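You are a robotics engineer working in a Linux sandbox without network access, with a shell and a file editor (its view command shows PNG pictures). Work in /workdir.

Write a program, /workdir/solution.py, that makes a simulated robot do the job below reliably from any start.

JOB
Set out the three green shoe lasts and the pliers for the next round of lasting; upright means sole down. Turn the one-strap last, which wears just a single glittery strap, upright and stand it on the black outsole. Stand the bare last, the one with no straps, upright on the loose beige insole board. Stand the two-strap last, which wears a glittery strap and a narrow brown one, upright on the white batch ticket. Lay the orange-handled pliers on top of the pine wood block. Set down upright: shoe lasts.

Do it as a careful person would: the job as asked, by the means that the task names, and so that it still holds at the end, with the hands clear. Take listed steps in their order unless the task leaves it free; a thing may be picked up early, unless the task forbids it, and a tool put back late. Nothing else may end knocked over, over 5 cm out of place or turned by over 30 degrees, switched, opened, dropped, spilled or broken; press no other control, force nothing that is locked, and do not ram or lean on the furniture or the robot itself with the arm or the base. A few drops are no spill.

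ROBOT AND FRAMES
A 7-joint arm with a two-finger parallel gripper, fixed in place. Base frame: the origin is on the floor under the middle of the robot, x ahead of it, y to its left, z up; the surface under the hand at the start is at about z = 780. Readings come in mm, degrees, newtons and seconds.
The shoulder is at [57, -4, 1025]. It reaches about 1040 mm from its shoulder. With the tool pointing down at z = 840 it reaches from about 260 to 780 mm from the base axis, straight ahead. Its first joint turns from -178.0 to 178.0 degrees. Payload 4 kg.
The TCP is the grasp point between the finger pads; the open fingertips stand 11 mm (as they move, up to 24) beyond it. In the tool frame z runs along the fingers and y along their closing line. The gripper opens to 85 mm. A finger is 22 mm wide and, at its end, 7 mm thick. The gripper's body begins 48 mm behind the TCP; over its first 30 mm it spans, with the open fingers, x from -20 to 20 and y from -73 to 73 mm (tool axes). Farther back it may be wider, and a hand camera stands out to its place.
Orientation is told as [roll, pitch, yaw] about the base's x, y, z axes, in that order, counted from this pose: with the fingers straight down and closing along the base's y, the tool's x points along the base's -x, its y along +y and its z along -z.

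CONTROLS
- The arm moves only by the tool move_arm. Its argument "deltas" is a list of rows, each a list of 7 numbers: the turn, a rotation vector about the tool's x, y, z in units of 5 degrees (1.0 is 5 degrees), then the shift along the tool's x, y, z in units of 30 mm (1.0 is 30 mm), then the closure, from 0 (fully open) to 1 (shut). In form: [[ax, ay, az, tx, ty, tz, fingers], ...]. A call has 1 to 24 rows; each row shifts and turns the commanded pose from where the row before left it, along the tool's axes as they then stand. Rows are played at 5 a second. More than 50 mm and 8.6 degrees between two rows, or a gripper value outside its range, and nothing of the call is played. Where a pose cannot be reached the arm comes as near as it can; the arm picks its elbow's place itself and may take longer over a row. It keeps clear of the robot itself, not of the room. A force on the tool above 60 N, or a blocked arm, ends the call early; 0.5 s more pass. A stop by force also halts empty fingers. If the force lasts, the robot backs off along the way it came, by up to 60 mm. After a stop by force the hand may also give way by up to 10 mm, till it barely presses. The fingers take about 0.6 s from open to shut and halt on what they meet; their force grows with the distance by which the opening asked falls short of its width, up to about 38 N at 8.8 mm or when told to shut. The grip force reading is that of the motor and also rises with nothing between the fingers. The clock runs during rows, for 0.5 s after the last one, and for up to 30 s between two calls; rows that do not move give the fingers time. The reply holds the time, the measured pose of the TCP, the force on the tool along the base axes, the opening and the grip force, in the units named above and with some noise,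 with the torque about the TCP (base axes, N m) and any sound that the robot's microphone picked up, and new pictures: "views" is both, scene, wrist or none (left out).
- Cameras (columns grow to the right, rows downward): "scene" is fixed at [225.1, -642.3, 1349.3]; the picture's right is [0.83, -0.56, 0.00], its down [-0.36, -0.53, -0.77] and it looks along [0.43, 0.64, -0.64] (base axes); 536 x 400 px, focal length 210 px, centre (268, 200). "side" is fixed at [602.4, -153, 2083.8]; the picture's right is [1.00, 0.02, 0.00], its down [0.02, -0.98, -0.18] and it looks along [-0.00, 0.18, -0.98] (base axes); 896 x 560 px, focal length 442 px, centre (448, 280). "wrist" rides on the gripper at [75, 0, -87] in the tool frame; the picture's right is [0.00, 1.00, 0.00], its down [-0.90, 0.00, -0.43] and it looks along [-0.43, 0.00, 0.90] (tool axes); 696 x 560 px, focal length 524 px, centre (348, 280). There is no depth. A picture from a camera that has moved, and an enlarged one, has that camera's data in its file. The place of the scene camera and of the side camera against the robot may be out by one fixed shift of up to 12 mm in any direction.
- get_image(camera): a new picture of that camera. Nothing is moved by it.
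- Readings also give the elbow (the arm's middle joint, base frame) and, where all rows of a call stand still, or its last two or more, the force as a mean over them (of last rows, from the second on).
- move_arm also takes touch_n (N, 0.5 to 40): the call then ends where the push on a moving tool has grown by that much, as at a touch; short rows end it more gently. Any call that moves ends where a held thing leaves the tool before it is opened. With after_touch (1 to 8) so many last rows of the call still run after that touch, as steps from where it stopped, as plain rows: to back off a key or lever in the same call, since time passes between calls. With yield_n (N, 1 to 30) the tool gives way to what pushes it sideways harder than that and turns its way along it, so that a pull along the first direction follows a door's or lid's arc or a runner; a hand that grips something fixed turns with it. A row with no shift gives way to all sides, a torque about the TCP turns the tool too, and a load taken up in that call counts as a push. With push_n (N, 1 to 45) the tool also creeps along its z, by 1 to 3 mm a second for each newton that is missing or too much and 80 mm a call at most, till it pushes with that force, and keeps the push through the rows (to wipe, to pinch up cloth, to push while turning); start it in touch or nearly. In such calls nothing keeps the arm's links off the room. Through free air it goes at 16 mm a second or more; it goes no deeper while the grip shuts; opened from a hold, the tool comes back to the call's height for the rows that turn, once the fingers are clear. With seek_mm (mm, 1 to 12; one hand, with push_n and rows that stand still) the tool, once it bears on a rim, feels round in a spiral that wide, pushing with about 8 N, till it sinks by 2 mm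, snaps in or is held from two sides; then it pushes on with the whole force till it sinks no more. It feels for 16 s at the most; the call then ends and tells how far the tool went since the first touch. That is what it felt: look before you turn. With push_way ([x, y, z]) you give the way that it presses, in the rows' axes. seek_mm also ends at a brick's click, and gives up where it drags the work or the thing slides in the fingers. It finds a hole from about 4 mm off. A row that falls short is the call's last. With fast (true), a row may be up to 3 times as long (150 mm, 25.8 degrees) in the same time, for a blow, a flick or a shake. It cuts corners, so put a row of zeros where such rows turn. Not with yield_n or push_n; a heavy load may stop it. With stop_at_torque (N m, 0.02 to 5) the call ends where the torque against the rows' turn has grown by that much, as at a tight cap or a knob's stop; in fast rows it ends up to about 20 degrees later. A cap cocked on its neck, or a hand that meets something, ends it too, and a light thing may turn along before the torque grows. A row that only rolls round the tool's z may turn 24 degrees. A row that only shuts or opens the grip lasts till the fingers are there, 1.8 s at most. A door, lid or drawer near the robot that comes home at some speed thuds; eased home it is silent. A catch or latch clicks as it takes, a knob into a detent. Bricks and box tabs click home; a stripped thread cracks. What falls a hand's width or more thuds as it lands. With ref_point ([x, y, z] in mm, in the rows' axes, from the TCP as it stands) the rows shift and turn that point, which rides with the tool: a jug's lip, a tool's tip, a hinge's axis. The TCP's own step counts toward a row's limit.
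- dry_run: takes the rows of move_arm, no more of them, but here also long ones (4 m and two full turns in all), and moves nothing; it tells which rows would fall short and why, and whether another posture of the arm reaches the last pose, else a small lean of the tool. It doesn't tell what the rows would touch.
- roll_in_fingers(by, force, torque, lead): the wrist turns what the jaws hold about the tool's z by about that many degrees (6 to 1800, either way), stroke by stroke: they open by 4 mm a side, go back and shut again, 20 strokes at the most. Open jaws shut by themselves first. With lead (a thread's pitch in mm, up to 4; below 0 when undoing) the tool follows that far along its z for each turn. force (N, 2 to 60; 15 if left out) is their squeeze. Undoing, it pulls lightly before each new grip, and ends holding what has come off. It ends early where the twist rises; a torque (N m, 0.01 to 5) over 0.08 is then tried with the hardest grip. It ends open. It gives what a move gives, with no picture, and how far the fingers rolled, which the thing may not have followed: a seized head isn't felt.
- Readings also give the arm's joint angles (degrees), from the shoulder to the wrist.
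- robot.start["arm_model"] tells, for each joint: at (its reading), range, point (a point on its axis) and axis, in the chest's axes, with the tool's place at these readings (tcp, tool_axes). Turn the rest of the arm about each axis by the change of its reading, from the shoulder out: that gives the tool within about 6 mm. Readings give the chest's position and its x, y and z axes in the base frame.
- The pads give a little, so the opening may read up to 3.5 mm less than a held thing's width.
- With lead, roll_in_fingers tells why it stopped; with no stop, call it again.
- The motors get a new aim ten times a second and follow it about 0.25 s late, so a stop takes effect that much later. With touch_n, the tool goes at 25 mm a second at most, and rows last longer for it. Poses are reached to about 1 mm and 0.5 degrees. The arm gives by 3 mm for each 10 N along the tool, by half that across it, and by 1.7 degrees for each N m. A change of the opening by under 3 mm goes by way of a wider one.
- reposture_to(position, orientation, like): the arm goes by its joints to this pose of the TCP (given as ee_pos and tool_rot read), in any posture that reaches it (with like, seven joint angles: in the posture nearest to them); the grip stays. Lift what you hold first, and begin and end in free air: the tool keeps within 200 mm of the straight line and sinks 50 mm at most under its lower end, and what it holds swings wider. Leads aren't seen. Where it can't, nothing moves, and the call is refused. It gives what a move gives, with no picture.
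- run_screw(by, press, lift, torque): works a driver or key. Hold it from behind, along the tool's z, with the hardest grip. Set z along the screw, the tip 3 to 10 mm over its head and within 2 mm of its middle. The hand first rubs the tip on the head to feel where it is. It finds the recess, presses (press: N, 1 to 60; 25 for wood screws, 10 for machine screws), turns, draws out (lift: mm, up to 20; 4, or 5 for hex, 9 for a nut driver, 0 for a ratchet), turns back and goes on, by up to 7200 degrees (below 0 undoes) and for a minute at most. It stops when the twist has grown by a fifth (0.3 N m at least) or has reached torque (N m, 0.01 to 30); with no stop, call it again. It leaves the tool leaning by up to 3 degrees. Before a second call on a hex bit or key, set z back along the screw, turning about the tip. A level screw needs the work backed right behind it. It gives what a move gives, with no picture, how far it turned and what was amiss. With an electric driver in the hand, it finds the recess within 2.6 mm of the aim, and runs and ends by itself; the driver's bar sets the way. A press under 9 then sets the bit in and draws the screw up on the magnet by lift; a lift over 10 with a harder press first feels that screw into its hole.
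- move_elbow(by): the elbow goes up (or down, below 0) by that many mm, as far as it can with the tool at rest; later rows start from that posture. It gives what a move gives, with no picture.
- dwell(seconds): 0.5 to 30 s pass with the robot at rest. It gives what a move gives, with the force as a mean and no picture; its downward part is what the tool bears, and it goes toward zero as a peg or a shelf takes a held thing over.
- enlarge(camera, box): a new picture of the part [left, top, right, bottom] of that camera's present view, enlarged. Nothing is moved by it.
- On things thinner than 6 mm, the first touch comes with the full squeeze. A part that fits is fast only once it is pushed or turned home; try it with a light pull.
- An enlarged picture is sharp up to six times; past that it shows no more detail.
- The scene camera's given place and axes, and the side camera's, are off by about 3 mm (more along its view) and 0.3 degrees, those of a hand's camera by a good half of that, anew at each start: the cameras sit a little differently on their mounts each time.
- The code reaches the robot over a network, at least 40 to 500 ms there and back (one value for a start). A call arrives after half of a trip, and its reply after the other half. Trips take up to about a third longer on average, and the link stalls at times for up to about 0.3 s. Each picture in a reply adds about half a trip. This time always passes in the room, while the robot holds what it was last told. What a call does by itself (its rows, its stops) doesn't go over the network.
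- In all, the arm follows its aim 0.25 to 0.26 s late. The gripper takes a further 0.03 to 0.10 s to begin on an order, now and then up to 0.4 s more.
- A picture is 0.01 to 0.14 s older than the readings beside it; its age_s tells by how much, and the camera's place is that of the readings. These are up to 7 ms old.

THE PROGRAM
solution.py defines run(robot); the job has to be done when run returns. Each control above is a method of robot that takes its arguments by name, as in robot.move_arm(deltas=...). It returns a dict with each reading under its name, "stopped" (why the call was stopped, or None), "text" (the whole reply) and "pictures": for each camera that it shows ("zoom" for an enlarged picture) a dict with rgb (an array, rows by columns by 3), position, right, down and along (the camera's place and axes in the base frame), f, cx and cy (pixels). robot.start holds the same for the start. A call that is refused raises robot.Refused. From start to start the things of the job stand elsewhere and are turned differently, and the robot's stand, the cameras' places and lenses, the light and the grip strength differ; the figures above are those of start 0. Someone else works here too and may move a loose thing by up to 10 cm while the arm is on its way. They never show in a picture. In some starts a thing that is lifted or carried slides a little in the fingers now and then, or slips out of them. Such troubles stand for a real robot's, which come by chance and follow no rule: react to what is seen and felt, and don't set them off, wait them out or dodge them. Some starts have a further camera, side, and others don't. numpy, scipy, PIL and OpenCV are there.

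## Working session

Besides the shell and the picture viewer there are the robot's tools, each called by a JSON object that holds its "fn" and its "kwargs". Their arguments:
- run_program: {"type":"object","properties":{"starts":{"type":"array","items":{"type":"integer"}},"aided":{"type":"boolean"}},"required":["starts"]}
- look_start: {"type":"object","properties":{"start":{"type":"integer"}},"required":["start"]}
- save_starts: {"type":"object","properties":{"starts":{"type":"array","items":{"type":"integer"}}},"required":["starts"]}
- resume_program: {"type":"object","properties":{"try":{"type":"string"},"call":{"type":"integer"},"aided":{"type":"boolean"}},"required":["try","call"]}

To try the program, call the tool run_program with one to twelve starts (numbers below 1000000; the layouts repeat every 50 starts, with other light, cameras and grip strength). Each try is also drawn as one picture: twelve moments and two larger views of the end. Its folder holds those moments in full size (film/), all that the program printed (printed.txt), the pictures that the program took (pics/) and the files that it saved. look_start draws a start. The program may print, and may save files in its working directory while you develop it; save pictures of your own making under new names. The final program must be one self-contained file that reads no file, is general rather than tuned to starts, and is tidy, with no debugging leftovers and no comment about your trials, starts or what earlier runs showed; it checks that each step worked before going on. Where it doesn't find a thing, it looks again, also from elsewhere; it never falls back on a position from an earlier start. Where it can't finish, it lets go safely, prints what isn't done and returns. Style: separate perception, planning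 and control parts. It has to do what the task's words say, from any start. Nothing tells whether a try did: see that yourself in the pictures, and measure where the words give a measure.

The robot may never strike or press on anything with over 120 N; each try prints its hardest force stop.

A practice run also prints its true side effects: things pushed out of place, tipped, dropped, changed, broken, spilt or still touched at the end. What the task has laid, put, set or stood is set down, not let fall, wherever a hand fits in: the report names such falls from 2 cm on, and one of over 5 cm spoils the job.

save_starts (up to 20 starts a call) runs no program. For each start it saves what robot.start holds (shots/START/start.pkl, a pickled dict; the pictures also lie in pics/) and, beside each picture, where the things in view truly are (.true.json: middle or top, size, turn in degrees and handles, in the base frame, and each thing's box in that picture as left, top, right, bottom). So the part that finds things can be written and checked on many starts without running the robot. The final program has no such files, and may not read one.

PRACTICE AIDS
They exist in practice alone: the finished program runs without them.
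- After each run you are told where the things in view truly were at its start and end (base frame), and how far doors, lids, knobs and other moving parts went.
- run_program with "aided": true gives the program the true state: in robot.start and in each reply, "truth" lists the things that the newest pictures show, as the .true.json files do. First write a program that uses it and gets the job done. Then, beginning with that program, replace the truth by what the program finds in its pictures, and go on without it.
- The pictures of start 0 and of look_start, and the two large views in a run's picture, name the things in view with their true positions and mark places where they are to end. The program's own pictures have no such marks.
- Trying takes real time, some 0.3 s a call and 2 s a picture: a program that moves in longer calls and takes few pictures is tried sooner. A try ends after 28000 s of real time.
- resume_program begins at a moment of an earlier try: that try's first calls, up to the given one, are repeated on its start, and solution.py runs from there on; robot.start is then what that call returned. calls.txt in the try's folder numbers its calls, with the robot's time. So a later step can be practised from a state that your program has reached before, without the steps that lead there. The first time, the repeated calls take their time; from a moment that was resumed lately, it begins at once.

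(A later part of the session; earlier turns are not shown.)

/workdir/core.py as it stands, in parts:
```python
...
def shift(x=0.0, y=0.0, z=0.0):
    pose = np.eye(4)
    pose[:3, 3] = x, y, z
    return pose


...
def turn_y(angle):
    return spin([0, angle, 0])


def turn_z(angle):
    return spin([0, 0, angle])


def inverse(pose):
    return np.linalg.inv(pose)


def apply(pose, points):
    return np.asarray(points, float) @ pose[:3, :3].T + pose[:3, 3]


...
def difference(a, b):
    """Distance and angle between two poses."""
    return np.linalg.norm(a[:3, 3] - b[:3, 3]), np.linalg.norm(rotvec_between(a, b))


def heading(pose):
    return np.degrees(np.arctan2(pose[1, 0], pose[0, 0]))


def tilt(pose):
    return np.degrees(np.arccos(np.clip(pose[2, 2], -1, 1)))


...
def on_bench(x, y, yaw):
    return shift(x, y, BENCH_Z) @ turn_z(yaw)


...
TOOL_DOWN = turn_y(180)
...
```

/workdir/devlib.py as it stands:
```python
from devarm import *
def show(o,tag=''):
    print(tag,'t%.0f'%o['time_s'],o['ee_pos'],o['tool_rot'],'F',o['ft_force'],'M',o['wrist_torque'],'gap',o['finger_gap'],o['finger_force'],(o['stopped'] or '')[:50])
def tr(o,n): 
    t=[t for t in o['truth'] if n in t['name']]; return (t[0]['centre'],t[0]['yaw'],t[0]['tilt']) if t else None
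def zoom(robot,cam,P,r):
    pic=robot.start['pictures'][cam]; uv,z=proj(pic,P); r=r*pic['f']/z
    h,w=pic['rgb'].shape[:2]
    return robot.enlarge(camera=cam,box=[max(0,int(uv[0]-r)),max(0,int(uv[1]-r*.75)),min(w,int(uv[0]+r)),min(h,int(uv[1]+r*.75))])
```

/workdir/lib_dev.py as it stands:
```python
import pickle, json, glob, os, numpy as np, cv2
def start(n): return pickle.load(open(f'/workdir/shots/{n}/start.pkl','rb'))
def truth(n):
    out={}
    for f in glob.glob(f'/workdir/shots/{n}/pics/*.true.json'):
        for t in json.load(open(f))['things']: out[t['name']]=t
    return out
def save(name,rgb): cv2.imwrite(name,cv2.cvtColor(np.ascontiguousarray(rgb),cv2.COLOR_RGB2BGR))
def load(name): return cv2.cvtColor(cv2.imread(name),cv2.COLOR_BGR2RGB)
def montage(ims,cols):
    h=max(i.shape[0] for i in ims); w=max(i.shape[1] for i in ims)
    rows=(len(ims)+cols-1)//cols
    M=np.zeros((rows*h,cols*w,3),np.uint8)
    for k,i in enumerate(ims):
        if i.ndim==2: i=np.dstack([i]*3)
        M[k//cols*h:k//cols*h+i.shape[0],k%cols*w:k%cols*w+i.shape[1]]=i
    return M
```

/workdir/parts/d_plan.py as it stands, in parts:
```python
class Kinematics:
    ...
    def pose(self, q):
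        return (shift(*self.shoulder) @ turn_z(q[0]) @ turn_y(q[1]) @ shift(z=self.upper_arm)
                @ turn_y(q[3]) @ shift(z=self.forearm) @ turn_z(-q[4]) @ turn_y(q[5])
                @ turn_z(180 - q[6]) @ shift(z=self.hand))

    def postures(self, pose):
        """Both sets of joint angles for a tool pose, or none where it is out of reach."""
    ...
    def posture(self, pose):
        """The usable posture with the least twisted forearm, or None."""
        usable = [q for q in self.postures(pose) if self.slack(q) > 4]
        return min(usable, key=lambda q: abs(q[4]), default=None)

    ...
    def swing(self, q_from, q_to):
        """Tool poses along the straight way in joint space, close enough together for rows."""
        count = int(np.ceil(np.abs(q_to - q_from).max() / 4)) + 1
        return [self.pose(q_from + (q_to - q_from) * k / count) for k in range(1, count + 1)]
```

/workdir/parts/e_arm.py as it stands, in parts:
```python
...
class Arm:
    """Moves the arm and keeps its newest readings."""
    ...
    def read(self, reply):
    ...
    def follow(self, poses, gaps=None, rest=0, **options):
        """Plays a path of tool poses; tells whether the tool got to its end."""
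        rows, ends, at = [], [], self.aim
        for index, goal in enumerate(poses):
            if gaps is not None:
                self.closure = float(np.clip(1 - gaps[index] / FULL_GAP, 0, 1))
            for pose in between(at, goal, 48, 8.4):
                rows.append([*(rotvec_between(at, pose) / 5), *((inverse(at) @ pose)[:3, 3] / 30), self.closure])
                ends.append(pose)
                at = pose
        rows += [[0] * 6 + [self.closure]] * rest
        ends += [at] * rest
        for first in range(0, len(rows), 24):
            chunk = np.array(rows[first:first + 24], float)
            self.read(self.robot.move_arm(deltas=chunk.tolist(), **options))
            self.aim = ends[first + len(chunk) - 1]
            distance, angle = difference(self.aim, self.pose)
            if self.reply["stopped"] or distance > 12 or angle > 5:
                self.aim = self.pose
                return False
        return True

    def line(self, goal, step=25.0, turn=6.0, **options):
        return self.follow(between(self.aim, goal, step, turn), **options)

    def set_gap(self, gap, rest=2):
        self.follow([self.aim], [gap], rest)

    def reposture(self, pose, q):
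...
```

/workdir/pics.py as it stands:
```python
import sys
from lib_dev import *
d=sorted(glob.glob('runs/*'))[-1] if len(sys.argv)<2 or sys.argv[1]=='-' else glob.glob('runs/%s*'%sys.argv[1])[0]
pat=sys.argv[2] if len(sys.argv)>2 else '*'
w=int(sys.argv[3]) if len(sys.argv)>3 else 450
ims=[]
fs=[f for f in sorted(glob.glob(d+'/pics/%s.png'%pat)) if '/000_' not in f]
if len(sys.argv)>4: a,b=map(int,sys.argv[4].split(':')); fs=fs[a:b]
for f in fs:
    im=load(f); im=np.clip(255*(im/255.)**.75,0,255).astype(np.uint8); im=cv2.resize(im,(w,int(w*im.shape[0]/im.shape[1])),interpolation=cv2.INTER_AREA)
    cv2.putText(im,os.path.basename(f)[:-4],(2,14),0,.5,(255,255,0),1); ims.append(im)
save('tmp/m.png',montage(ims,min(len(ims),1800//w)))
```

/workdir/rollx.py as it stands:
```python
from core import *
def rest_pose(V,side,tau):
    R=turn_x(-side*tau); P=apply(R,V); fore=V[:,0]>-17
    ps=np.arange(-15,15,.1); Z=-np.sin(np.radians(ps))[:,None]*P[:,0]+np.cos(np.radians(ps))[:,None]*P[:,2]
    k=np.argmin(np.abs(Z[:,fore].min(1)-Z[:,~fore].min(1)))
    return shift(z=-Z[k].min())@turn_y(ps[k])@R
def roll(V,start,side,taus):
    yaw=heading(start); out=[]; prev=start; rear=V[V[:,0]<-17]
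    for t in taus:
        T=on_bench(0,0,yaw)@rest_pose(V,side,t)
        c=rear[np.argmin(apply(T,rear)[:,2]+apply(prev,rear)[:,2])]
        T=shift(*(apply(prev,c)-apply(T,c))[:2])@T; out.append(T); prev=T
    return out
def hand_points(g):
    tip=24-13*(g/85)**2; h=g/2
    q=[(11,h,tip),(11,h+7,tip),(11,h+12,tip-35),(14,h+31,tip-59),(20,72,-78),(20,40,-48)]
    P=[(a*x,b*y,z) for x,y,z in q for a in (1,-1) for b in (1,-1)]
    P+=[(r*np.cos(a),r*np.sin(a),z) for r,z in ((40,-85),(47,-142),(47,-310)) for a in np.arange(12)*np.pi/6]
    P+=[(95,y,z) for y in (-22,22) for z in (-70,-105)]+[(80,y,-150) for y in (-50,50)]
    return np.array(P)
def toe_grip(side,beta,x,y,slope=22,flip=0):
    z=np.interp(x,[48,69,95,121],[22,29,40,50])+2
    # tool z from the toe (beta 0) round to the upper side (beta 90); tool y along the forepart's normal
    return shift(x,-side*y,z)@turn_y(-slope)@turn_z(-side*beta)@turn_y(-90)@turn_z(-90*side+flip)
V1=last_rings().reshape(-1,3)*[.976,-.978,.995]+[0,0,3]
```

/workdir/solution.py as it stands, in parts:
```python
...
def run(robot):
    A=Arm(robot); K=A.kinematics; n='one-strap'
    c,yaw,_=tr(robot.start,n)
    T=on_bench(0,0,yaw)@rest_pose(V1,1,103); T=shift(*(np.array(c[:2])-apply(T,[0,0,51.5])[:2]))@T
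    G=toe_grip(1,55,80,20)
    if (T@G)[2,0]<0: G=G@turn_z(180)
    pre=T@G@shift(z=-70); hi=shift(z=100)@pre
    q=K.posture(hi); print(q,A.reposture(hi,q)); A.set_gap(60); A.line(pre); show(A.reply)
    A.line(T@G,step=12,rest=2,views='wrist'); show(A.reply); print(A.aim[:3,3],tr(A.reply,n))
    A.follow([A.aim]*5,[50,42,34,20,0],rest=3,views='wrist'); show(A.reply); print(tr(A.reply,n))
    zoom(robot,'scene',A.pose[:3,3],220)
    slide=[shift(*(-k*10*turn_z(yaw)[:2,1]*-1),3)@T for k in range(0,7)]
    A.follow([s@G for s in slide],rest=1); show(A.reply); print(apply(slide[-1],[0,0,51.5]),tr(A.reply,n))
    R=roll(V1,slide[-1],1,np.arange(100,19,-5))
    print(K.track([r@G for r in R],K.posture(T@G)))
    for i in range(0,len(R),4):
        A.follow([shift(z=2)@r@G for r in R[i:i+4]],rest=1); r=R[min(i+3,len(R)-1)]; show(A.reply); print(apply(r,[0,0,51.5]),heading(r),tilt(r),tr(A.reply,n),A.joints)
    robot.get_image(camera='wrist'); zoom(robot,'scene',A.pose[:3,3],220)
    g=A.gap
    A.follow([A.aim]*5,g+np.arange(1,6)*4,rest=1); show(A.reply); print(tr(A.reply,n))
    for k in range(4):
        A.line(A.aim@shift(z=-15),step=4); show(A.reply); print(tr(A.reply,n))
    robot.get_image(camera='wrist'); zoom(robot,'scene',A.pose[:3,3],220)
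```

{"fn": "run_program", "kwargs": {"starts": [24], "aided": true}}

```text
start 24: the program crashed; ended at 0 s after 0 calls; force stops 0; side effects: none; picture: runs/008_start24/film.png
truly, at the start (base frame, mm): one-strap shoe last middle [731.0, 389.0, 812.0], turned -116.0 degrees; right outsole middle [409.0, 81.0, 782.0], turned -45.0 degrees; left-foot bare last middle [426.0, 523.0, 830.0], turned -37.0 degrees; left insole board middle [62.0, 565.0, 804.0], turned -159.0 degrees; two-strap shoe last middle [330.0, 312.0, 832.0], turned -49.0 degrees; batch ticket middle [548.0, 137.0, 781.0], turned 21.0 degrees; lasting pliers middle [705.0, -6.0, 787.0], turned 148.0 degrees; pine test block middle [863.0, 117.0, 797.0], turned -48.0 degrees
truly, at the end (base frame, mm): one-strap shoe last middle [731.0, 389.0, 812.0], turned -116.0 degrees; right outsole middle [409.0, 81.0, 782.0], turned -45.0 degrees; left-foot bare last middle [426.0, 523.0, 830.0], turned -37.0 degrees; left insole board middle [62.0, 565.0, 804.0], turned -159.0 degrees; two-strap shoe last middle [330.0, 312.0, 832.0], turned -49.0 degrees; batch ticket middle [548.0, 137.0, 781.0], turned 21.0 degrees; lasting pliers middle [705.0, -6.0, 787.0], turned 148.0 degrees; pine test block middle [863.0, 117.0, 797.0], turned -48.0 degrees
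Traceback (most recent call last):
  File "solution.py", line 12, in run
    q=K.posture(hi); print(q,A.reposture(hi,q)); A.set_gap(60); A.line(pre); show(A.reply)
                             ~~~~~~~~~~~^^^^^^
  File "/workdir/core.py", line 230, in reposture
    like=q.tolist()))
         ^^^^^^^^
AttributeError: 'NoneType' object has no attribute 'tolist'
```

```bash
cd /workdir; cat $(ls -d runs/* | tail -1)/printed.txt; python3 pics.py - '*' 440
```

```text
Traceback (most recent call last):
  File "solution.py", line 12, in run
    q=K.posture(hi); print(q,A.reposture(hi,q)); A.set_gap(60); A.line(pre); show(A.reply)
                             ~~~~~~~~~~~^^^^^^
  File "/workdir/core.py", line 230, in reposture
    like=q.tolist()))
         ^^^^^^^^
AttributeError: 'NoneType' object has no attribute 'tolist'Traceback (most recent call last):
  File "/workdir/pics.py", line 12, in <module>
    save('tmp/m.png',montage(ims,min(len(ims),1800//w)))
                     ~~~~~~~^^^^^^^^^^^^^^^^^^^^^^^^^^^
  File "/workdir/lib_dev.py", line 11, in montage
    h=max(i.shape[0] for i in ims); w=max(i.shape[1] for i in ims)
ValueError: max() iterable argument is empty
```

View /workdir/tmp/m.png

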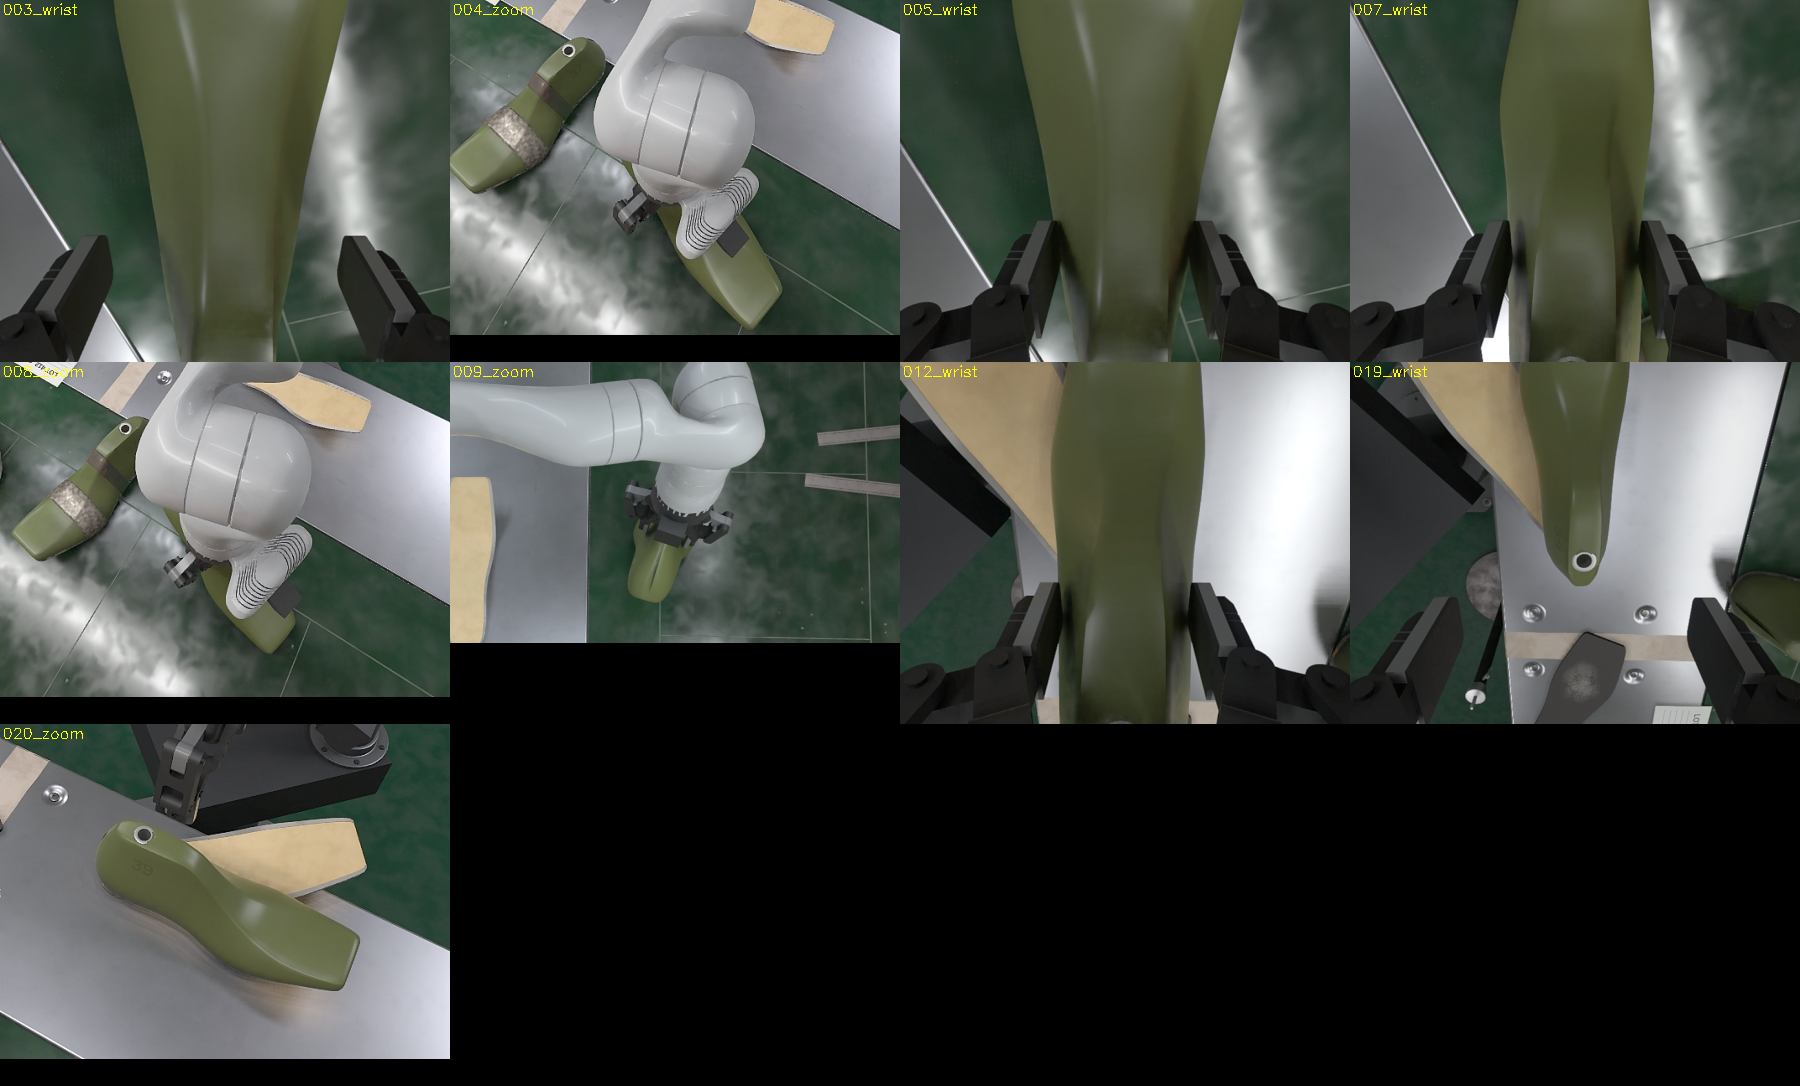

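```bash
cd /workdir; sed -i 's/G=toe_grip(1,55,80,20)/G=toe_grip(1,45,80,20)/; s/hi=shift(z=100)@pre/hi=shift(z=50)@pre/' solution.py; sed -i '1a import os; os.path.exists("tmp/m.png") and os.remove("tmp/m.png")' pics.py
```

```text
(no output)
```

{"fn": "run_program", "kwargs": {"starts": [24], "aided": true}}

```text
start 24: the program ran to its end; ended at 33 s after 21 calls; force stops 0; side effects: last is still touched; picture: runs/009_start24/film.png
truly, at the start (base frame, mm): one-strap shoe last middle [731.0, 389.0, 812.0], turned -116.0 degrees; right outsole middle [409.0, 81.0, 782.0], turned -45.0 degrees; left-foot bare last middle [426.0, 523.0, 830.0], turned -37.0 degrees; left insole board middle [62.0, 565.0, 804.0], turned -159.0 degrees; two-strap shoe last middle [330.0, 312.0, 832.0], turned -49.0 degrees; batch ticket middle [548.0, 137.0, 781.0], turned 21.0 degrees; lasting pliers middle [705.0, -6.0, 787.0], turned 148.0 degrees; pine test block middle [863.0, 117.0, 797.0], turned -48.0 degrees
truly, at the end (base frame, mm): one-strap shoe last middle [680.0, 408.0, 833.0], turned -113.0 degrees; right outsole middle [409.0, 81.0, 782.0], turned -45.0 degrees; left-foot bare last middle [426.0, 523.0, 830.0], turned -37.0 degrees; left insole board middle [62.0, 565.0, 804.0], turned -159.0 degrees; two-strap shoe last middle [330.0, 312.0, 832.0], turned -49.0 degrees; batch ticket middle [548.0, 137.0, 781.0], turned 21.0 degrees; lasting pliers middle [705.0, -6.0, 787.0], turned 148.0 degrees; pine test block middle [863.0, 117.0, 797.0], turned -48.0 degrees; pliers handle middle [701.0, -20.0, 786.0], turned to 1.5 degrees (shut 0.0, open 32.0); wide heel band middle [815.0, 636.0, 798.0]; medium heel band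 middle [1002.0, 385.0, 804.0]
truly, parts that move: pliers handle turns from 0 (shut) to 32 (open) degrees: 1.5 at the start, 1.5 to 1.5 on the way, 1.5 at the end
 -45.3  84.9  81.3] True
 t6 [696.6, 275.9, 893.5] [-19.9, 41.8, -108.2] F [0.5, -0.5, -0.2] M [-0.01, 0.0, 0.01] gap 59.9 0.1 
 t9 [687.9, 324.2, 844.3] [-19.8, 41.7, -108.2] F [-0.2, 0.2, 0.6] M [0.01, 0.03, 0.0] gap 59.9 0.1 
[687.6 324.9 843.8] ([731.0, 389.0, 812.0], -116.0, 103)
 t12 [688.3, 323.5, 845.4] [-19.8, 41.5, -108.8] F [3.2, -1.4, 1.8] M [0.07, -0.06, -0.23] gap 39.1 25.7 
([729.0, 389.0, 812.0], -117.0, 102)
 t15 [740.9, 298.6, 845.9] [-19.7, 41.7, -107.9] F [-1.8, 0.3, -2.2] M [0.05, -0.01, 0.25] gap 38.8 23.6 
[784.9 362.7 814.3] ([779.0, 367.0, 812.0], -114.0, 103)
None
 t17 [730.0, 307.2, 854.0] [1.4, 35.7, -92.9] F [0.4, 2.5, 0.6] M [0.05, 0.29, 0.03] gap 38.4 23.6 
[778.9 367.7 821.6] -116.00000000000001 85.05000681910114 ([774.0, 372.0, 820.0], -114.0, 88) [ 10.8  62.4  -0.2  49.  -38.6  63.3  92. ]
 t19 [714.0, 312.8, 857.9] [22.4, 26.8, -79.2] F [-1.3, 2.2, 4.4] M [0.07, 0.22, 0.02] gap 37.4 21.0 
[768.3 373.5 831.8] -116.00000000000001 65.19335366652747 ([763.0, 378.0, 828.0], -111.0, 74) [ 15.8  50.9  -0.6  73.4 -39.7  35.7 108. ]
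 t20 [695.6, 317.9, 856.4] [39.9, 15.1, -70.7] F [-5.1, -1.9, 10.5] M [0.06, 0.29, 0.15] gap 37.4 21.1 
[753.6 379.6 837.8] -116.00000000000001 45.200593632211095 ([749.0, 385.0, 835.0], -109.0, 58) [ 13.1  46.6 -15.   92.8 -40.1   0.9 124.2]
 t22 [678.2, 321.6, 850.6] [56.3, 1.9, -67.4] F [-10.0, -6.6, 17.8] M [0.34, 0.04, -0.02] gap 37.5 21.9 
[736.5 385.8 837.8] -116.00000000000001 25.136056092542955 ([731.0, 391.0, 840.0], -105.0, 42) [ 10.7  52.2 -28.3 107.1 -26.5 -38.4 125.1]
 t23 [679.2, 324.9, 847.4] [61.3, -1.8, -67.1] F [-12.6, -10.0, 33.4] M [0.59, -0.46, 0.02] gap 38.4 23.6 
[732.1 387.4 836.8] -116.00000000000001 20.115709924376723 ([731.0, 395.0, 841.0], -104.0, 38) [ 13.   55.1 -27.2 109.  -22.6 -48.2 123.9]
 t26 [677.3, 328.3, 819.6] [58.4, -2.3, -66.7] F [1.8, -0.6, -1.2] M [-0.01, -0.15, 0.04] gap 58.6 0.1 
([692.0, 401.0, 832.0], -104.0, 0)
 t28 [664.8, 324.3, 827.6] [58.4, -2.2, -66.7] F [-0.5, -0.6, -2.7] M [-0.01, -0.04, 0.06] gap 58.6 1.1 
([688.0, 403.0, 833.0], -107.0, 1)
 t29 [652.5, 319.0, 836.1] [58.0, -2.2, -66.6] F [-0.1, -0.9, -2.7] M [0.02, -0.05, 0.01] gap 58.6 0.9 
([685.0, 405.0, 833.0], -109.0, 1)
 t31 [641.5, 313.9, 843.4] [58.0, -2.2, -66.7] F [0.6, 0.1, -2.1] M [0.0, 0.0, 0.06] gap 58.6 0.9 
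([682.0, 406.0, 833.0], -111.0, 1)
 t32 [629.1, 309.6, 852.2] [57.9, -2.2, -66.6] F [-0.5, -0.5, -1.9] M [-0.02, -0.05, 0.02] gap 58.6 1.4 
([680.0, 408.0, 833.0], -113.0, 1)
```

```bash
cd /workdir; cat $(ls -d runs/* | tail -1)/printed.txt; python3 pics.py - '*' 440
```

```text
[  5.   61.3   0.   40.8 -45.3  84.9  81.3] True
 t6 [696.6, 275.9, 893.5] [-19.9, 41.8, -108.2] F [0.5, -0.5, -0.2] M [-0.01, 0.0, 0.01] gap 59.9 0.1 
 t9 [687.9, 324.2, 844.3] [-19.8, 41.7, -108.2] F [-0.2, 0.2, 0.6] M [0.01, 0.03, 0.0] gap 59.9 0.1 
[687.6 324.9 843.8] ([731.0, 389.0, 812.0], -116.0, 103)
 t12 [688.3, 323.5, 845.4] [-19.8, 41.5, -108.8] F [3.2, -1.4, 1.8] M [0.07, -0.06, -0.23] gap 39.1 25.7 
([729.0, 389.0, 812.0], -117.0, 102)
 t15 [740.9, 298.6, 845.9] [-19.7, 41.7, -107.9] F [-1.8, 0.3, -2.2] M [0.05, -0.01, 0.25] gap 38.8 23.6 
[784.9 362.7 814.3] ([779.0, 367.0, 812.0], -114.0, 103)
None
 t17 [730.0, 307.2, 854.0] [1.4, 35.7, -92.9] F [0.4, 2.5, 0.6] M [0.05, 0.29, 0.03] gap 38.4 23.6 
[778.9 367.7 821.6] -116.00000000000001 85.05000681910114 ([774.0, 372.0, 820.0], -114.0, 88) [ 10.8  62.4  -0.2  49.  -38.6  63.3  92. ]
 t19 [714.0, 312.8, 857.9] [22.4, 26.8, -79.2] F [-1.3, 2.2, 4.4] M [0.07, 0.22, 0.02] gap 37.4 21.0 
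[768.3 373.5 831.8] -116.00000000000001 65.19335366652747 ([763.0, 378.0, 828.0], -111.0, 74) [ 15.8  50.9  -0.6  73.4 -39.7  35.7 108. ]
 t20 [695.6, 317.9, 856.4] [39.9, 15.1, -70.7] F [-5.1, -1.9, 10.5] M [0.06, 0.29, 0.15] gap 37.4 21.1 
[753.6 379.6 837.8] -116.00000000000001 45.200593632211095 ([749.0, 385.0, 835.0], -109.0, 58) [ 13.1  46.6 -15.   92.8 -40.1   0.9 124.2]
 t22 [678.2, 321.6, 850.6] [56.3, 1.9, -67.4] F [-10.0, -6.6, 17.8] M [0.34, 0.04, -0.02] gap 37.5 21.9 
[736.5 385.8 837.8] -116.00000000000001 25.136056092542955 ([731.0, 391.0, 840.0], -105.0, 42) [ 10.7  52.2 -28.3 107.1 -26.5 -38.4 125.1]
 t23 [679.2, 324.9, 847.4] [61.3, -1.8, -67.1] F [-12.6, -10.0, 33.4] M [0.59, -0.46, 0.02] gap 38.4 23.6 
[732.1 387.4 836.8] -116.00000000000001 20.115709924376723 ([731.0, 395.0, 841.0], -104.0, 38) [ 13.   55.1 -27.2 109.  -22.6 -48.2 123.9]
 t26 [677.3, 328.3, 819.6] [58.4, -2.3, -66.7] F [1.8, -0.6, -1.2] M [-0.01, -0.15, 0.04] gap 58.6 0.1 
([692.0, 401.0, 832.0], -104.0, 0)
 t28 [664.8, 324.3, 827.6] [58.4, -2.2, -66.7] F [-0.5, -0.6, -2.7] M [-0.01, -0.04, 0.06] gap 58.6 1.1 
([688.0, 403.0, 833.0], -107.0, 1)
 t29 [652.5, 319.0, 836.1] [58.0, -2.2, -66.6] F [-0.1, -0.9, -2.7] M [0.02, -0.05, 0.01] gap 58.6 0.9 
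([685.0, 405.0, 833.0], -109.0, 1)
 t31 [641.5, 313.9, 843.4] [58.0, -2.2, -66.7] F [0.6, 0.1, -2.1] M [0.0, 0.0, 0.06] gap 58.6 0.9 
([682.0, 406.0, 833.0], -111.0, 1)
 t32 [629.1, 309.6, 852.2] [57.9, -2.2, -66.6] F [-0.5, -0.5, -1.9] M [-0.02, -0.05, 0.02] gap 58.6 1.4 
([680.0, 408.0, 833.0], -113.0, 1)
```

View /workdir/tmp/m.png

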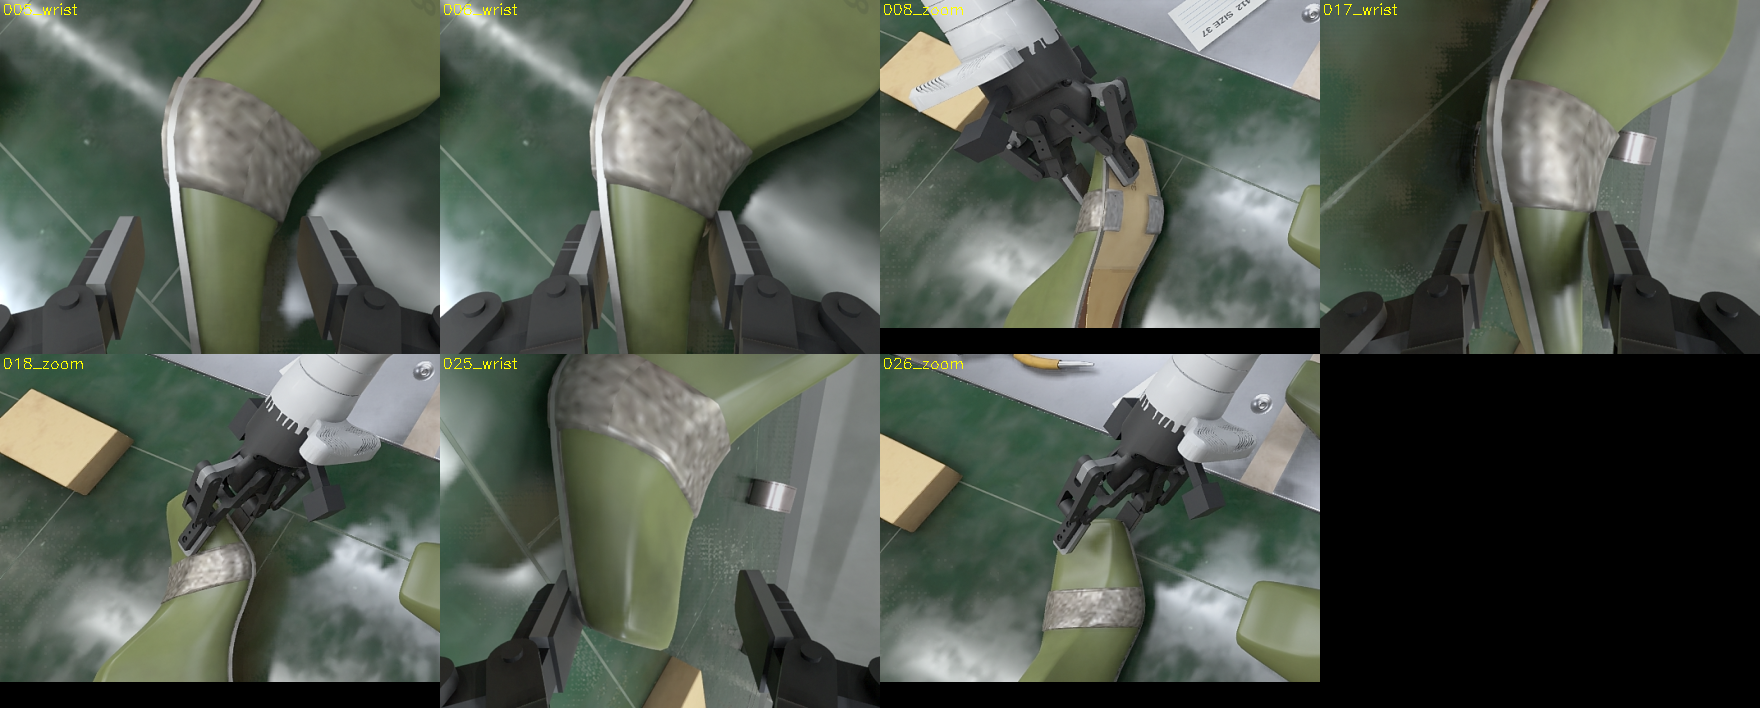

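```bash
cd /workdir; python3 - <<'E'
s=open('parts/e_arm.py').read()
s=s.replace('''            distance, angle = difference(self.aim, self.pose)
            if self.reply["stopped"] or distance > 12 or angle > 5:
''','''            if self.reply["stopped"]:
''')
open('parts/e_arm.py','w').write(s)
s=open('rollx.py').read()
s=s.replace("def rest_pose(V,side,tau):","def rest_pose(V,side,tau,lift=0):").replace("Z[:,fore].min(1)-Z[:,~fore].min(1)","Z[:,fore].min(1)-lift-Z[:,~fore].min(1)").replace("fore=V[:,0]>-17","fore=V[:,0]>10").replace("ps=np.arange(-15,15,.1)","ps=np.arange(-25,25,.1)")
s=s.replace("def roll(V,start,side,taus):","def roll(V,start,side,taus,lift=0):").replace("rest_pose(V,side,t)","rest_pose(V,side,t,lift)").replace("rear=V[V[:,0]<-17]","rear=V[V[:,0]<-50]")
open('rollx.py','w').write(s)
E
cat parts/a_geometry.py parts/b_shapes.py parts/d_plan.py parts/e_arm.py > core.py
cat > solution.py <<'E'
import sys,time; sys.path.insert(0,'/workdir')
from devlib import show,tr,zoom
from rollx import *
np.set_printoptions(precision=1,suppress=True,linewidth=150)
def run(robot):
    A=Arm(robot); K=A.kinematics; n='one-strap'
    c,yaw,_=tr(robot.start,n)
    T=on_bench(0,0,yaw)@rest_pose(V1,1,103); T=shift(*(np.array(c[:2])-apply(T,[0,0,51.5])[:2]))@T
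    G=toe_grip(1,48,92,17,slope=24)
    if (T@G)[2,0]<0: G=G@turn_z(180)
    pre=T@G@shift(z=-70); hi=shift(z=50)@pre
    q=K.posture(hi); A.reposture(hi,q); A.set_gap(60); A.line(pre)
    A.line(T@G,step=12,rest=2)
    A.follow([A.aim]*5,[50,42,34,20,0],rest=3,views='wrist'); show(A.reply); print(tr(A.reply,n))
    T=roll(V1,T,1,[103],10)[0]
    slide=[shift(*(k*10*turn_z(yaw)[:2,1]))@T for k in range(0,7)]
    A.follow([s@G for s in slide],rest=1); show(A.reply); print(apply(slide[-1],[0,0,51.5]),tr(A.reply,n))
    R=roll(V1,slide[-1],1,np.arange(100,19,-5),10)
    for i in range(0,len(R),3):
        A.follow([r@G for r in R[i:i+3]],rest=1); r=R[min(i+2,len(R)-1)]; show(A.reply,str(A.pose[:3,3]-A.aim[:3,3])); print(apply(r,[0,0,51.5]),round(heading(r)),round(tilt(r)),tr(A.reply,n),A.joints)
    robot.get_image(camera='wrist'); zoom(robot,'scene',A.pose[:3,3],220)
    g=A.gap; print(apply(A.pose,hand_points(65))[:,2].min())
    for k in range(4):
        A.follow([shift(z=-3)@A.aim],[g+(k+1)*9],rest=1); show(A.reply); print(tr(A.reply,n))
    w=-A.aim[:2,2]/np.linalg.norm(A.aim[:2,2])
    for k in range(3):
        A.line(shift(*(w*25))@A.aim,step=8); show(A.reply); print(tr(A.reply,n))
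    robot.get_image(camera='wrist'); zoom(robot,'scene',A.pose[:3,3],220)
    A.line(shift(z=100)@A.aim)
    o=A.line(shift(400,200,0)@A.aim,step=45); print(A.reply['text'],A.aim[:3,3])
    A.line(shift(-100,0,50)@A.aim); print(A.reply['text'],A.aim[:3,3])
E
```

```text
(no output)
```

{"fn": "run_program", "kwargs": {"starts": [24], "aided": true}}

```text
start 24: the program ran to its end; ended at 40 s after 26 calls; force stops 0; side effects: none; picture: runs/010_start24/film.png
truly, at the start (base frame, mm): one-strap shoe last middle [731.0, 389.0, 812.0], turned -116.0 degrees; right outsole middle [409.0, 81.0, 782.0], turned -45.0 degrees; left-foot bare last middle [426.0, 523.0, 830.0], turned -37.0 degrees; left insole board middle [62.0, 565.0, 804.0], turned -159.0 degrees; two-strap shoe last middle [330.0, 312.0, 832.0], turned -49.0 degrees; batch ticket middle [548.0, 137.0, 781.0], turned 21.0 degrees; lasting pliers middle [705.0, -6.0, 787.0], turned 148.0 degrees; pine test block middle [863.0, 117.0, 797.0], turned -48.0 degrees
truly, at the end (base frame, mm): one-strap shoe last middle [691.0, 409.0, 832.0], turned -106.0 degrees; right outsole middle [409.0, 81.0, 782.0], turned -45.0 degrees; left-foot bare last middle [426.0, 523.0, 830.0], turned -37.0 degrees; left insole board middle [62.0, 565.0, 804.0], turned -159.0 degrees; two-strap shoe last middle [330.0, 312.0, 832.0], turned -49.0 degrees; batch ticket middle [548.0, 137.0, 781.0], turned 21.0 degrees; lasting pliers middle [705.0, -6.0, 787.0], turned 148.0 degrees; pine test block middle [863.0, 117.0, 797.0], turned -48.0 degrees; wide heel band middle [815.0, 636.0, 798.0]; medium heel band middle [1002.0, 385.0, 804.0]
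truly, parts that move: pliers handle turns from 0 (shut) to 32 (open) degrees: 1.5 at the start, 1.5 to 1.5 on the way, 1.5 at the end
  4.1  89.9 -24.6  11.2 101.2]
[-13.3   4.6  -0.9] t21 [671.7, 320.2, 856.9] [47.3, -0.9, -70.1] F [1.5, -3.8, 0.7] M [0.21, -0.13, -0.26] gap 33.1 26.1 
[743.1 388.8 846. ] -116 31 ([722.0, 402.0, 842.0], -107.0, 35) [ 36.7  43.9   7.6 102.5 -23.2 -13.5 101.8]
[-13.6   5.3  -0.8] t22 [662.7, 323.2, 850.5] [54.5, -7.6, -69.0] F [-0.1, -2.8, 0.4] M [0.21, -0.13, -0.11] gap 32.8 25.2 
[734.3 391.8 844.5] -116 21 ([714.0, 406.0, 841.0], -107.0, 25) [ 40.9  46.8   8.3 108.3 -25.6 -29.4 105.5]
807.7314291495663
 t24 [662.8, 324.0, 847.5] [54.2, -7.9, -68.4] F [-1.0, -0.1, -1.6] M [-0.02, 0.0, 0.0] gap 43.1 1.5 
([707.0, 407.0, 839.0], -107.0, 18)
 t25 [662.5, 323.4, 844.1] [54.2, -7.9, -68.4] F [-1.2, -1.6, -2.0] M [0.01, -0.01, 0.0] gap 51.1 1.5 
([701.0, 408.0, 837.0], -106.0, 12)
 t26 [662.8, 323.3, 840.3] [54.1, -8.0, -68.4] F [-0.4, -2.2, -2.2] M [-0.01, 0.0, 0.04] gap 60.5 1.6 
([695.0, 408.0, 834.0], -106.0, 4)
 t28 [662.8, 324.5, 838.0] [54.6, -7.7, -68.4] F [0.1, 0.0, -2.9] M [-0.01, -0.04, 0.01] gap 68.7 1.0 
([691.0, 409.0, 832.0], -106.0, 0)
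 t29 [638.2, 318.2, 838.9] [54.5, -7.7, -68.4] F [-0.2, 0.4, -1.1] M [-0.01, 0.01, -0.05] gap 68.2 0.1 
([691.0, 409.0, 832.0], -106.0, 0)
 t31 [614.5, 311.0, 838.6] [54.6, -7.6, -68.4] F [-0.5, -0.1, -0.3] M [0.0, 0.01, -0.02] gap 68.2 0.1 
([691.0, 409.0, 832.0], -106.0, 0)
 t32 [590.4, 304.2, 837.8] [54.5, -7.7, -68.4] F [0.0, -0.2, -0.6] M [-0.03, 0.01, 0.02] gap 68.2 0.2 
([691.0, 409.0, 832.0], -106.0, 0)
time_s: 38.0
ee_pos: [914.7, 466.8, 941.5]
tool_rot: [54.5, -7.8, -68.6]
ft_force: [0.0, -0.3, -0.2]
wrist_torque: [-0.01, 0.02, 0.01]
finger_gap: 68.2
finger_force: 0.1
joint angles: [34.0, 81.3, 57.0, 1.8, -37.8, 45.6, 76.3]
elbow: [408.7, 225.1, 1082.9]
out of reach, approached as far as the arm can: row 9 (row 9: joint 4 at its end (1 is at the shoulder); short by 41.0 mm and 0.0 degrees)
joints allow a turn about the tool's z of: [250.0, -90.0]
chest position: [0.2, -0.1, 1024.9]
chest axes: [[1.0, 0.0, 0.0], [0.0, 1.0, 0.0], [0.0, 0.0, 1.0]] [1004.3  497.2  939.3]
time_s: 40.2
ee_pos: [813.9, 466.9, 989.9]
tool_rot: [54.4, -7.8, -68.5]
ft_force: [0.1, -0.2, 0.5]
wrist_torque: [0.04, 0.01, -0.01]
finger_gap: 68.2
finger_force: 0.0
joint angles: [55.2, 60.9, 48.8, 53.1, -38.8, 25.6, 95.8]
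elbow: [278.8, 299.0, 1225.2]
joints allow a turn about the tool's z of: [280.0, -130.0]
chest position: [0.2, -0.1, 1024.9]
chest axes: [[1.0, 0.0001, 0.0], [-0.0001, 1.0, 0.0], [0.0, 0.0, 1.0]] [904.3 497.2 989.3]
```

```bash
cd /workdir; head -12 $(ls -d runs/* | tail -1)/printed.txt; python3 pics.py - '*' 360
```

```text
 t11 [686.6, 310.9, 843.0] [-18.9, 39.5, -105.3] F [3.1, 0.9, 0.0] M [0.06, -0.12, -0.09] gap 34.7 26.0 
([729.0, 389.0, 813.0], -117.0, 101)
 t13 [728.6, 295.7, 854.3] [-19.7, 35.2, -105.6] F [-2.8, -0.9, -2.6] M [-0.02, -0.14, 0.24] gap 33.7 25.4 
[786.1 365.  818.2] ([762.0, 379.0, 817.0], -109.0, 103)
[-12.8   6.7  -1.2] t15 [722.1, 303.4, 861.8] [-5.8, 30.2, -95.7] F [0.7, -1.3, -2.3] M [0.01, -0.03, -0.09] gap 33.7 26.0 
[782.4 369.4 826.5] -116 90 ([760.0, 385.0, 823.0], -110.0, 92) [ 12.8  66.4   2.7  35.6 -34.1  76.9  81.7]
[-12.8   6.2  -1.1] t16 [711.6, 308.4, 865.7] [9.4, 24.5, -85.7] F [2.0, -0.7, -2.8] M [0.02, -0.04, -0.33] gap 33.7 26.5 
[775.9 374.1 834.3] -116 75 ([754.0, 389.0, 830.0], -109.0, 78) [ 17.9  55.2   4.   57.4 -30.4  56.1  91. ]
[-14.3   4.8  -0.1] t18 [698.0, 312.5, 868.4] [23.0, 16.9, -78.1] F [1.0, -2.1, -0.5] M [0.06, -0.04, -0.34] gap 33.1 25.8 
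[767.1 379.4 841.5] -116 61 ([745.0, 393.0, 838.0], -109.0, 63) [ 23.4  47.4   4.7  75.2 -27.3  34.5  96.9]
[-13.1   6.2  -0. ] t19 [685.7, 318.1, 865.1] [35.5, 8.6, -72.4] F [1.0, -1.4, -0.3] M [0.16, -0.13, -0.27] gap 33.1 26.0 
[755.9 384.2 845.5] -116 46 ([735.0, 399.0, 842.0], -108.0, 49) [ 28.4  43.5   4.1  89.9 -24.6  11.2 101.2]
```

View /workdir/tmp/m.png

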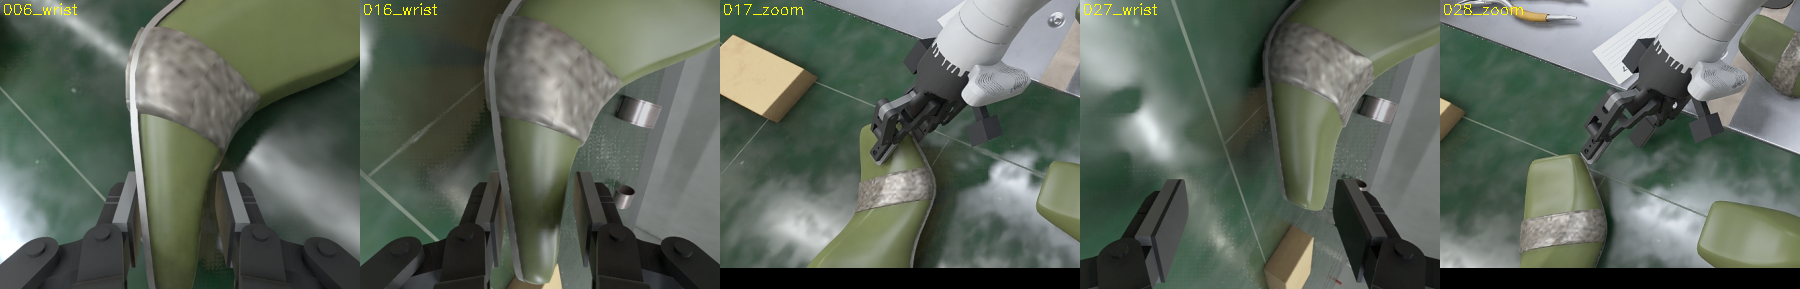

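```bash
cd /workdir; python3 - <<'E'
s=open('parts/e_arm.py').read()
s=s.replace('''            if self.reply["stopped"]:
''','''            if self.reply["stopped"] or "out of reach" in self.reply["text"]:
''')
open('parts/e_arm.py','w').write(s)
E
cat parts/a_geometry.py parts/b_shapes.py parts/d_plan.py parts/e_arm.py > core.py
cat > solution.py <<'E'
import sys,time,pickle; sys.path.insert(0,'/workdir')
from core import *
from devlib import show,tr
CAM=shift(75,0,-87)@turn_y(-25.66)@turn_z(90)
def view(az,r,z,a):
    return turn_z(az)@shift(r,0,z)@turn_y(-a)@TOOL_DOWN@turn_z(-90)@inverse(CAM)
def run(robot):
    A=Arm(robot); K=A.kinematics; log=[]
    T={t['name']:t for t in robot.start['truth']}
    def go(P):
        q=K.posture(P); q0=min(K.postures(A.aim),key=lambda q:np.abs(q-A.joints).max(),default=None)
        if q0 is None or np.abs(q0-A.joints).max()>20:
            ok=A.reposture(P,q); print('repost',ok,A.reply['time_s'])
            A.follow([P],rest=1,views='wrist')
        else: A.follow(K.swing(q0,q)[1::2]+[P],rest=1,views='wrist')
        if difference(P,A.pose)[0]>3 or np.abs(A.joints-q).max()>10: print('off',difference(P,A.pose),A.joints,q)
        return A.reply['pictures']['wrist']
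    for az in (-60,-25,10,45,80): log.append(('survey',go(view(az,450,1480,16))))
    names=['one-strap shoe last','left-foot bare last','two-strap shoe last','right outsole','left insole board','batch ticket','lasting pliers','pine test block']
    for n in sorted(names,key=lambda n:-np.arctan2(T[n]['centre'][1],T[n]['centre'][0])):
        c=T[n]['centre']; az=np.degrees(np.arctan2(c[1],c[0])); r=np.hypot(c[0],c[1])
        for a in range(5,50,5):
            P=view(az,r-390*np.sin(np.radians(a)),c[2]+390*np.cos(np.radians(a)),a-5); q=K.posture(P)
            if q is not None and q[3]>30: break
        log.append((n,go(P))); log[-1][1]['truth']=A.reply['truth']
    pickle.dump((log,T),open('views.pkl','wb'))
E
python3 -c "
from solution import *; from lib_dev import *
np.set_printoptions(precision=2,suppress=True)
s=start(0); A=Arm(type('R',(),{'start':s})); print(A.pose@CAM,{k:v for k,v in s['pictures']['wrist'].items() if k!='rgb'}); print(view(0,450,1480,16),view(0,450,1480,16)@CAM,A.kinematics.posture(view(0,450,1480,16)))"
```

```text
[[   0.      0.9     0.43  408.65]
 [   1.     -0.     -0.     63.53]
 [  -0.      0.43   -0.9  1151.57]
 [   0.      0.      0.      1.  ]] {'position': array([ 408.3,   63. , 1152.3]), 'right': array([ 0.,  1., -0.]), 'down': array([ 0.9 , -0.  ,  0.43]), 'along': array([ 0.43, -0.  , -0.9 ]), 'f': 524.5, 'cx': 348.0, 'cy': 280.0, 'age_s': 0.111}
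[[   0.75   -0.      0.66  451.8 ]
 [  -0.     -1.     -0.      0.  ]
 [   0.66   -0.     -0.75 1365.15]
 [   0.      0.      0.      1.  ]] [[  -0.     -0.96    0.28  450.  ]
 [  -1.      0.     -0.      0.  ]
 [  -0.     -0.28   -0.96 1480.  ]
 [   0.      0.      0.      1.  ]] [  0.   -11.65   0.    71.18   0.    78.81  -0.  ]
```

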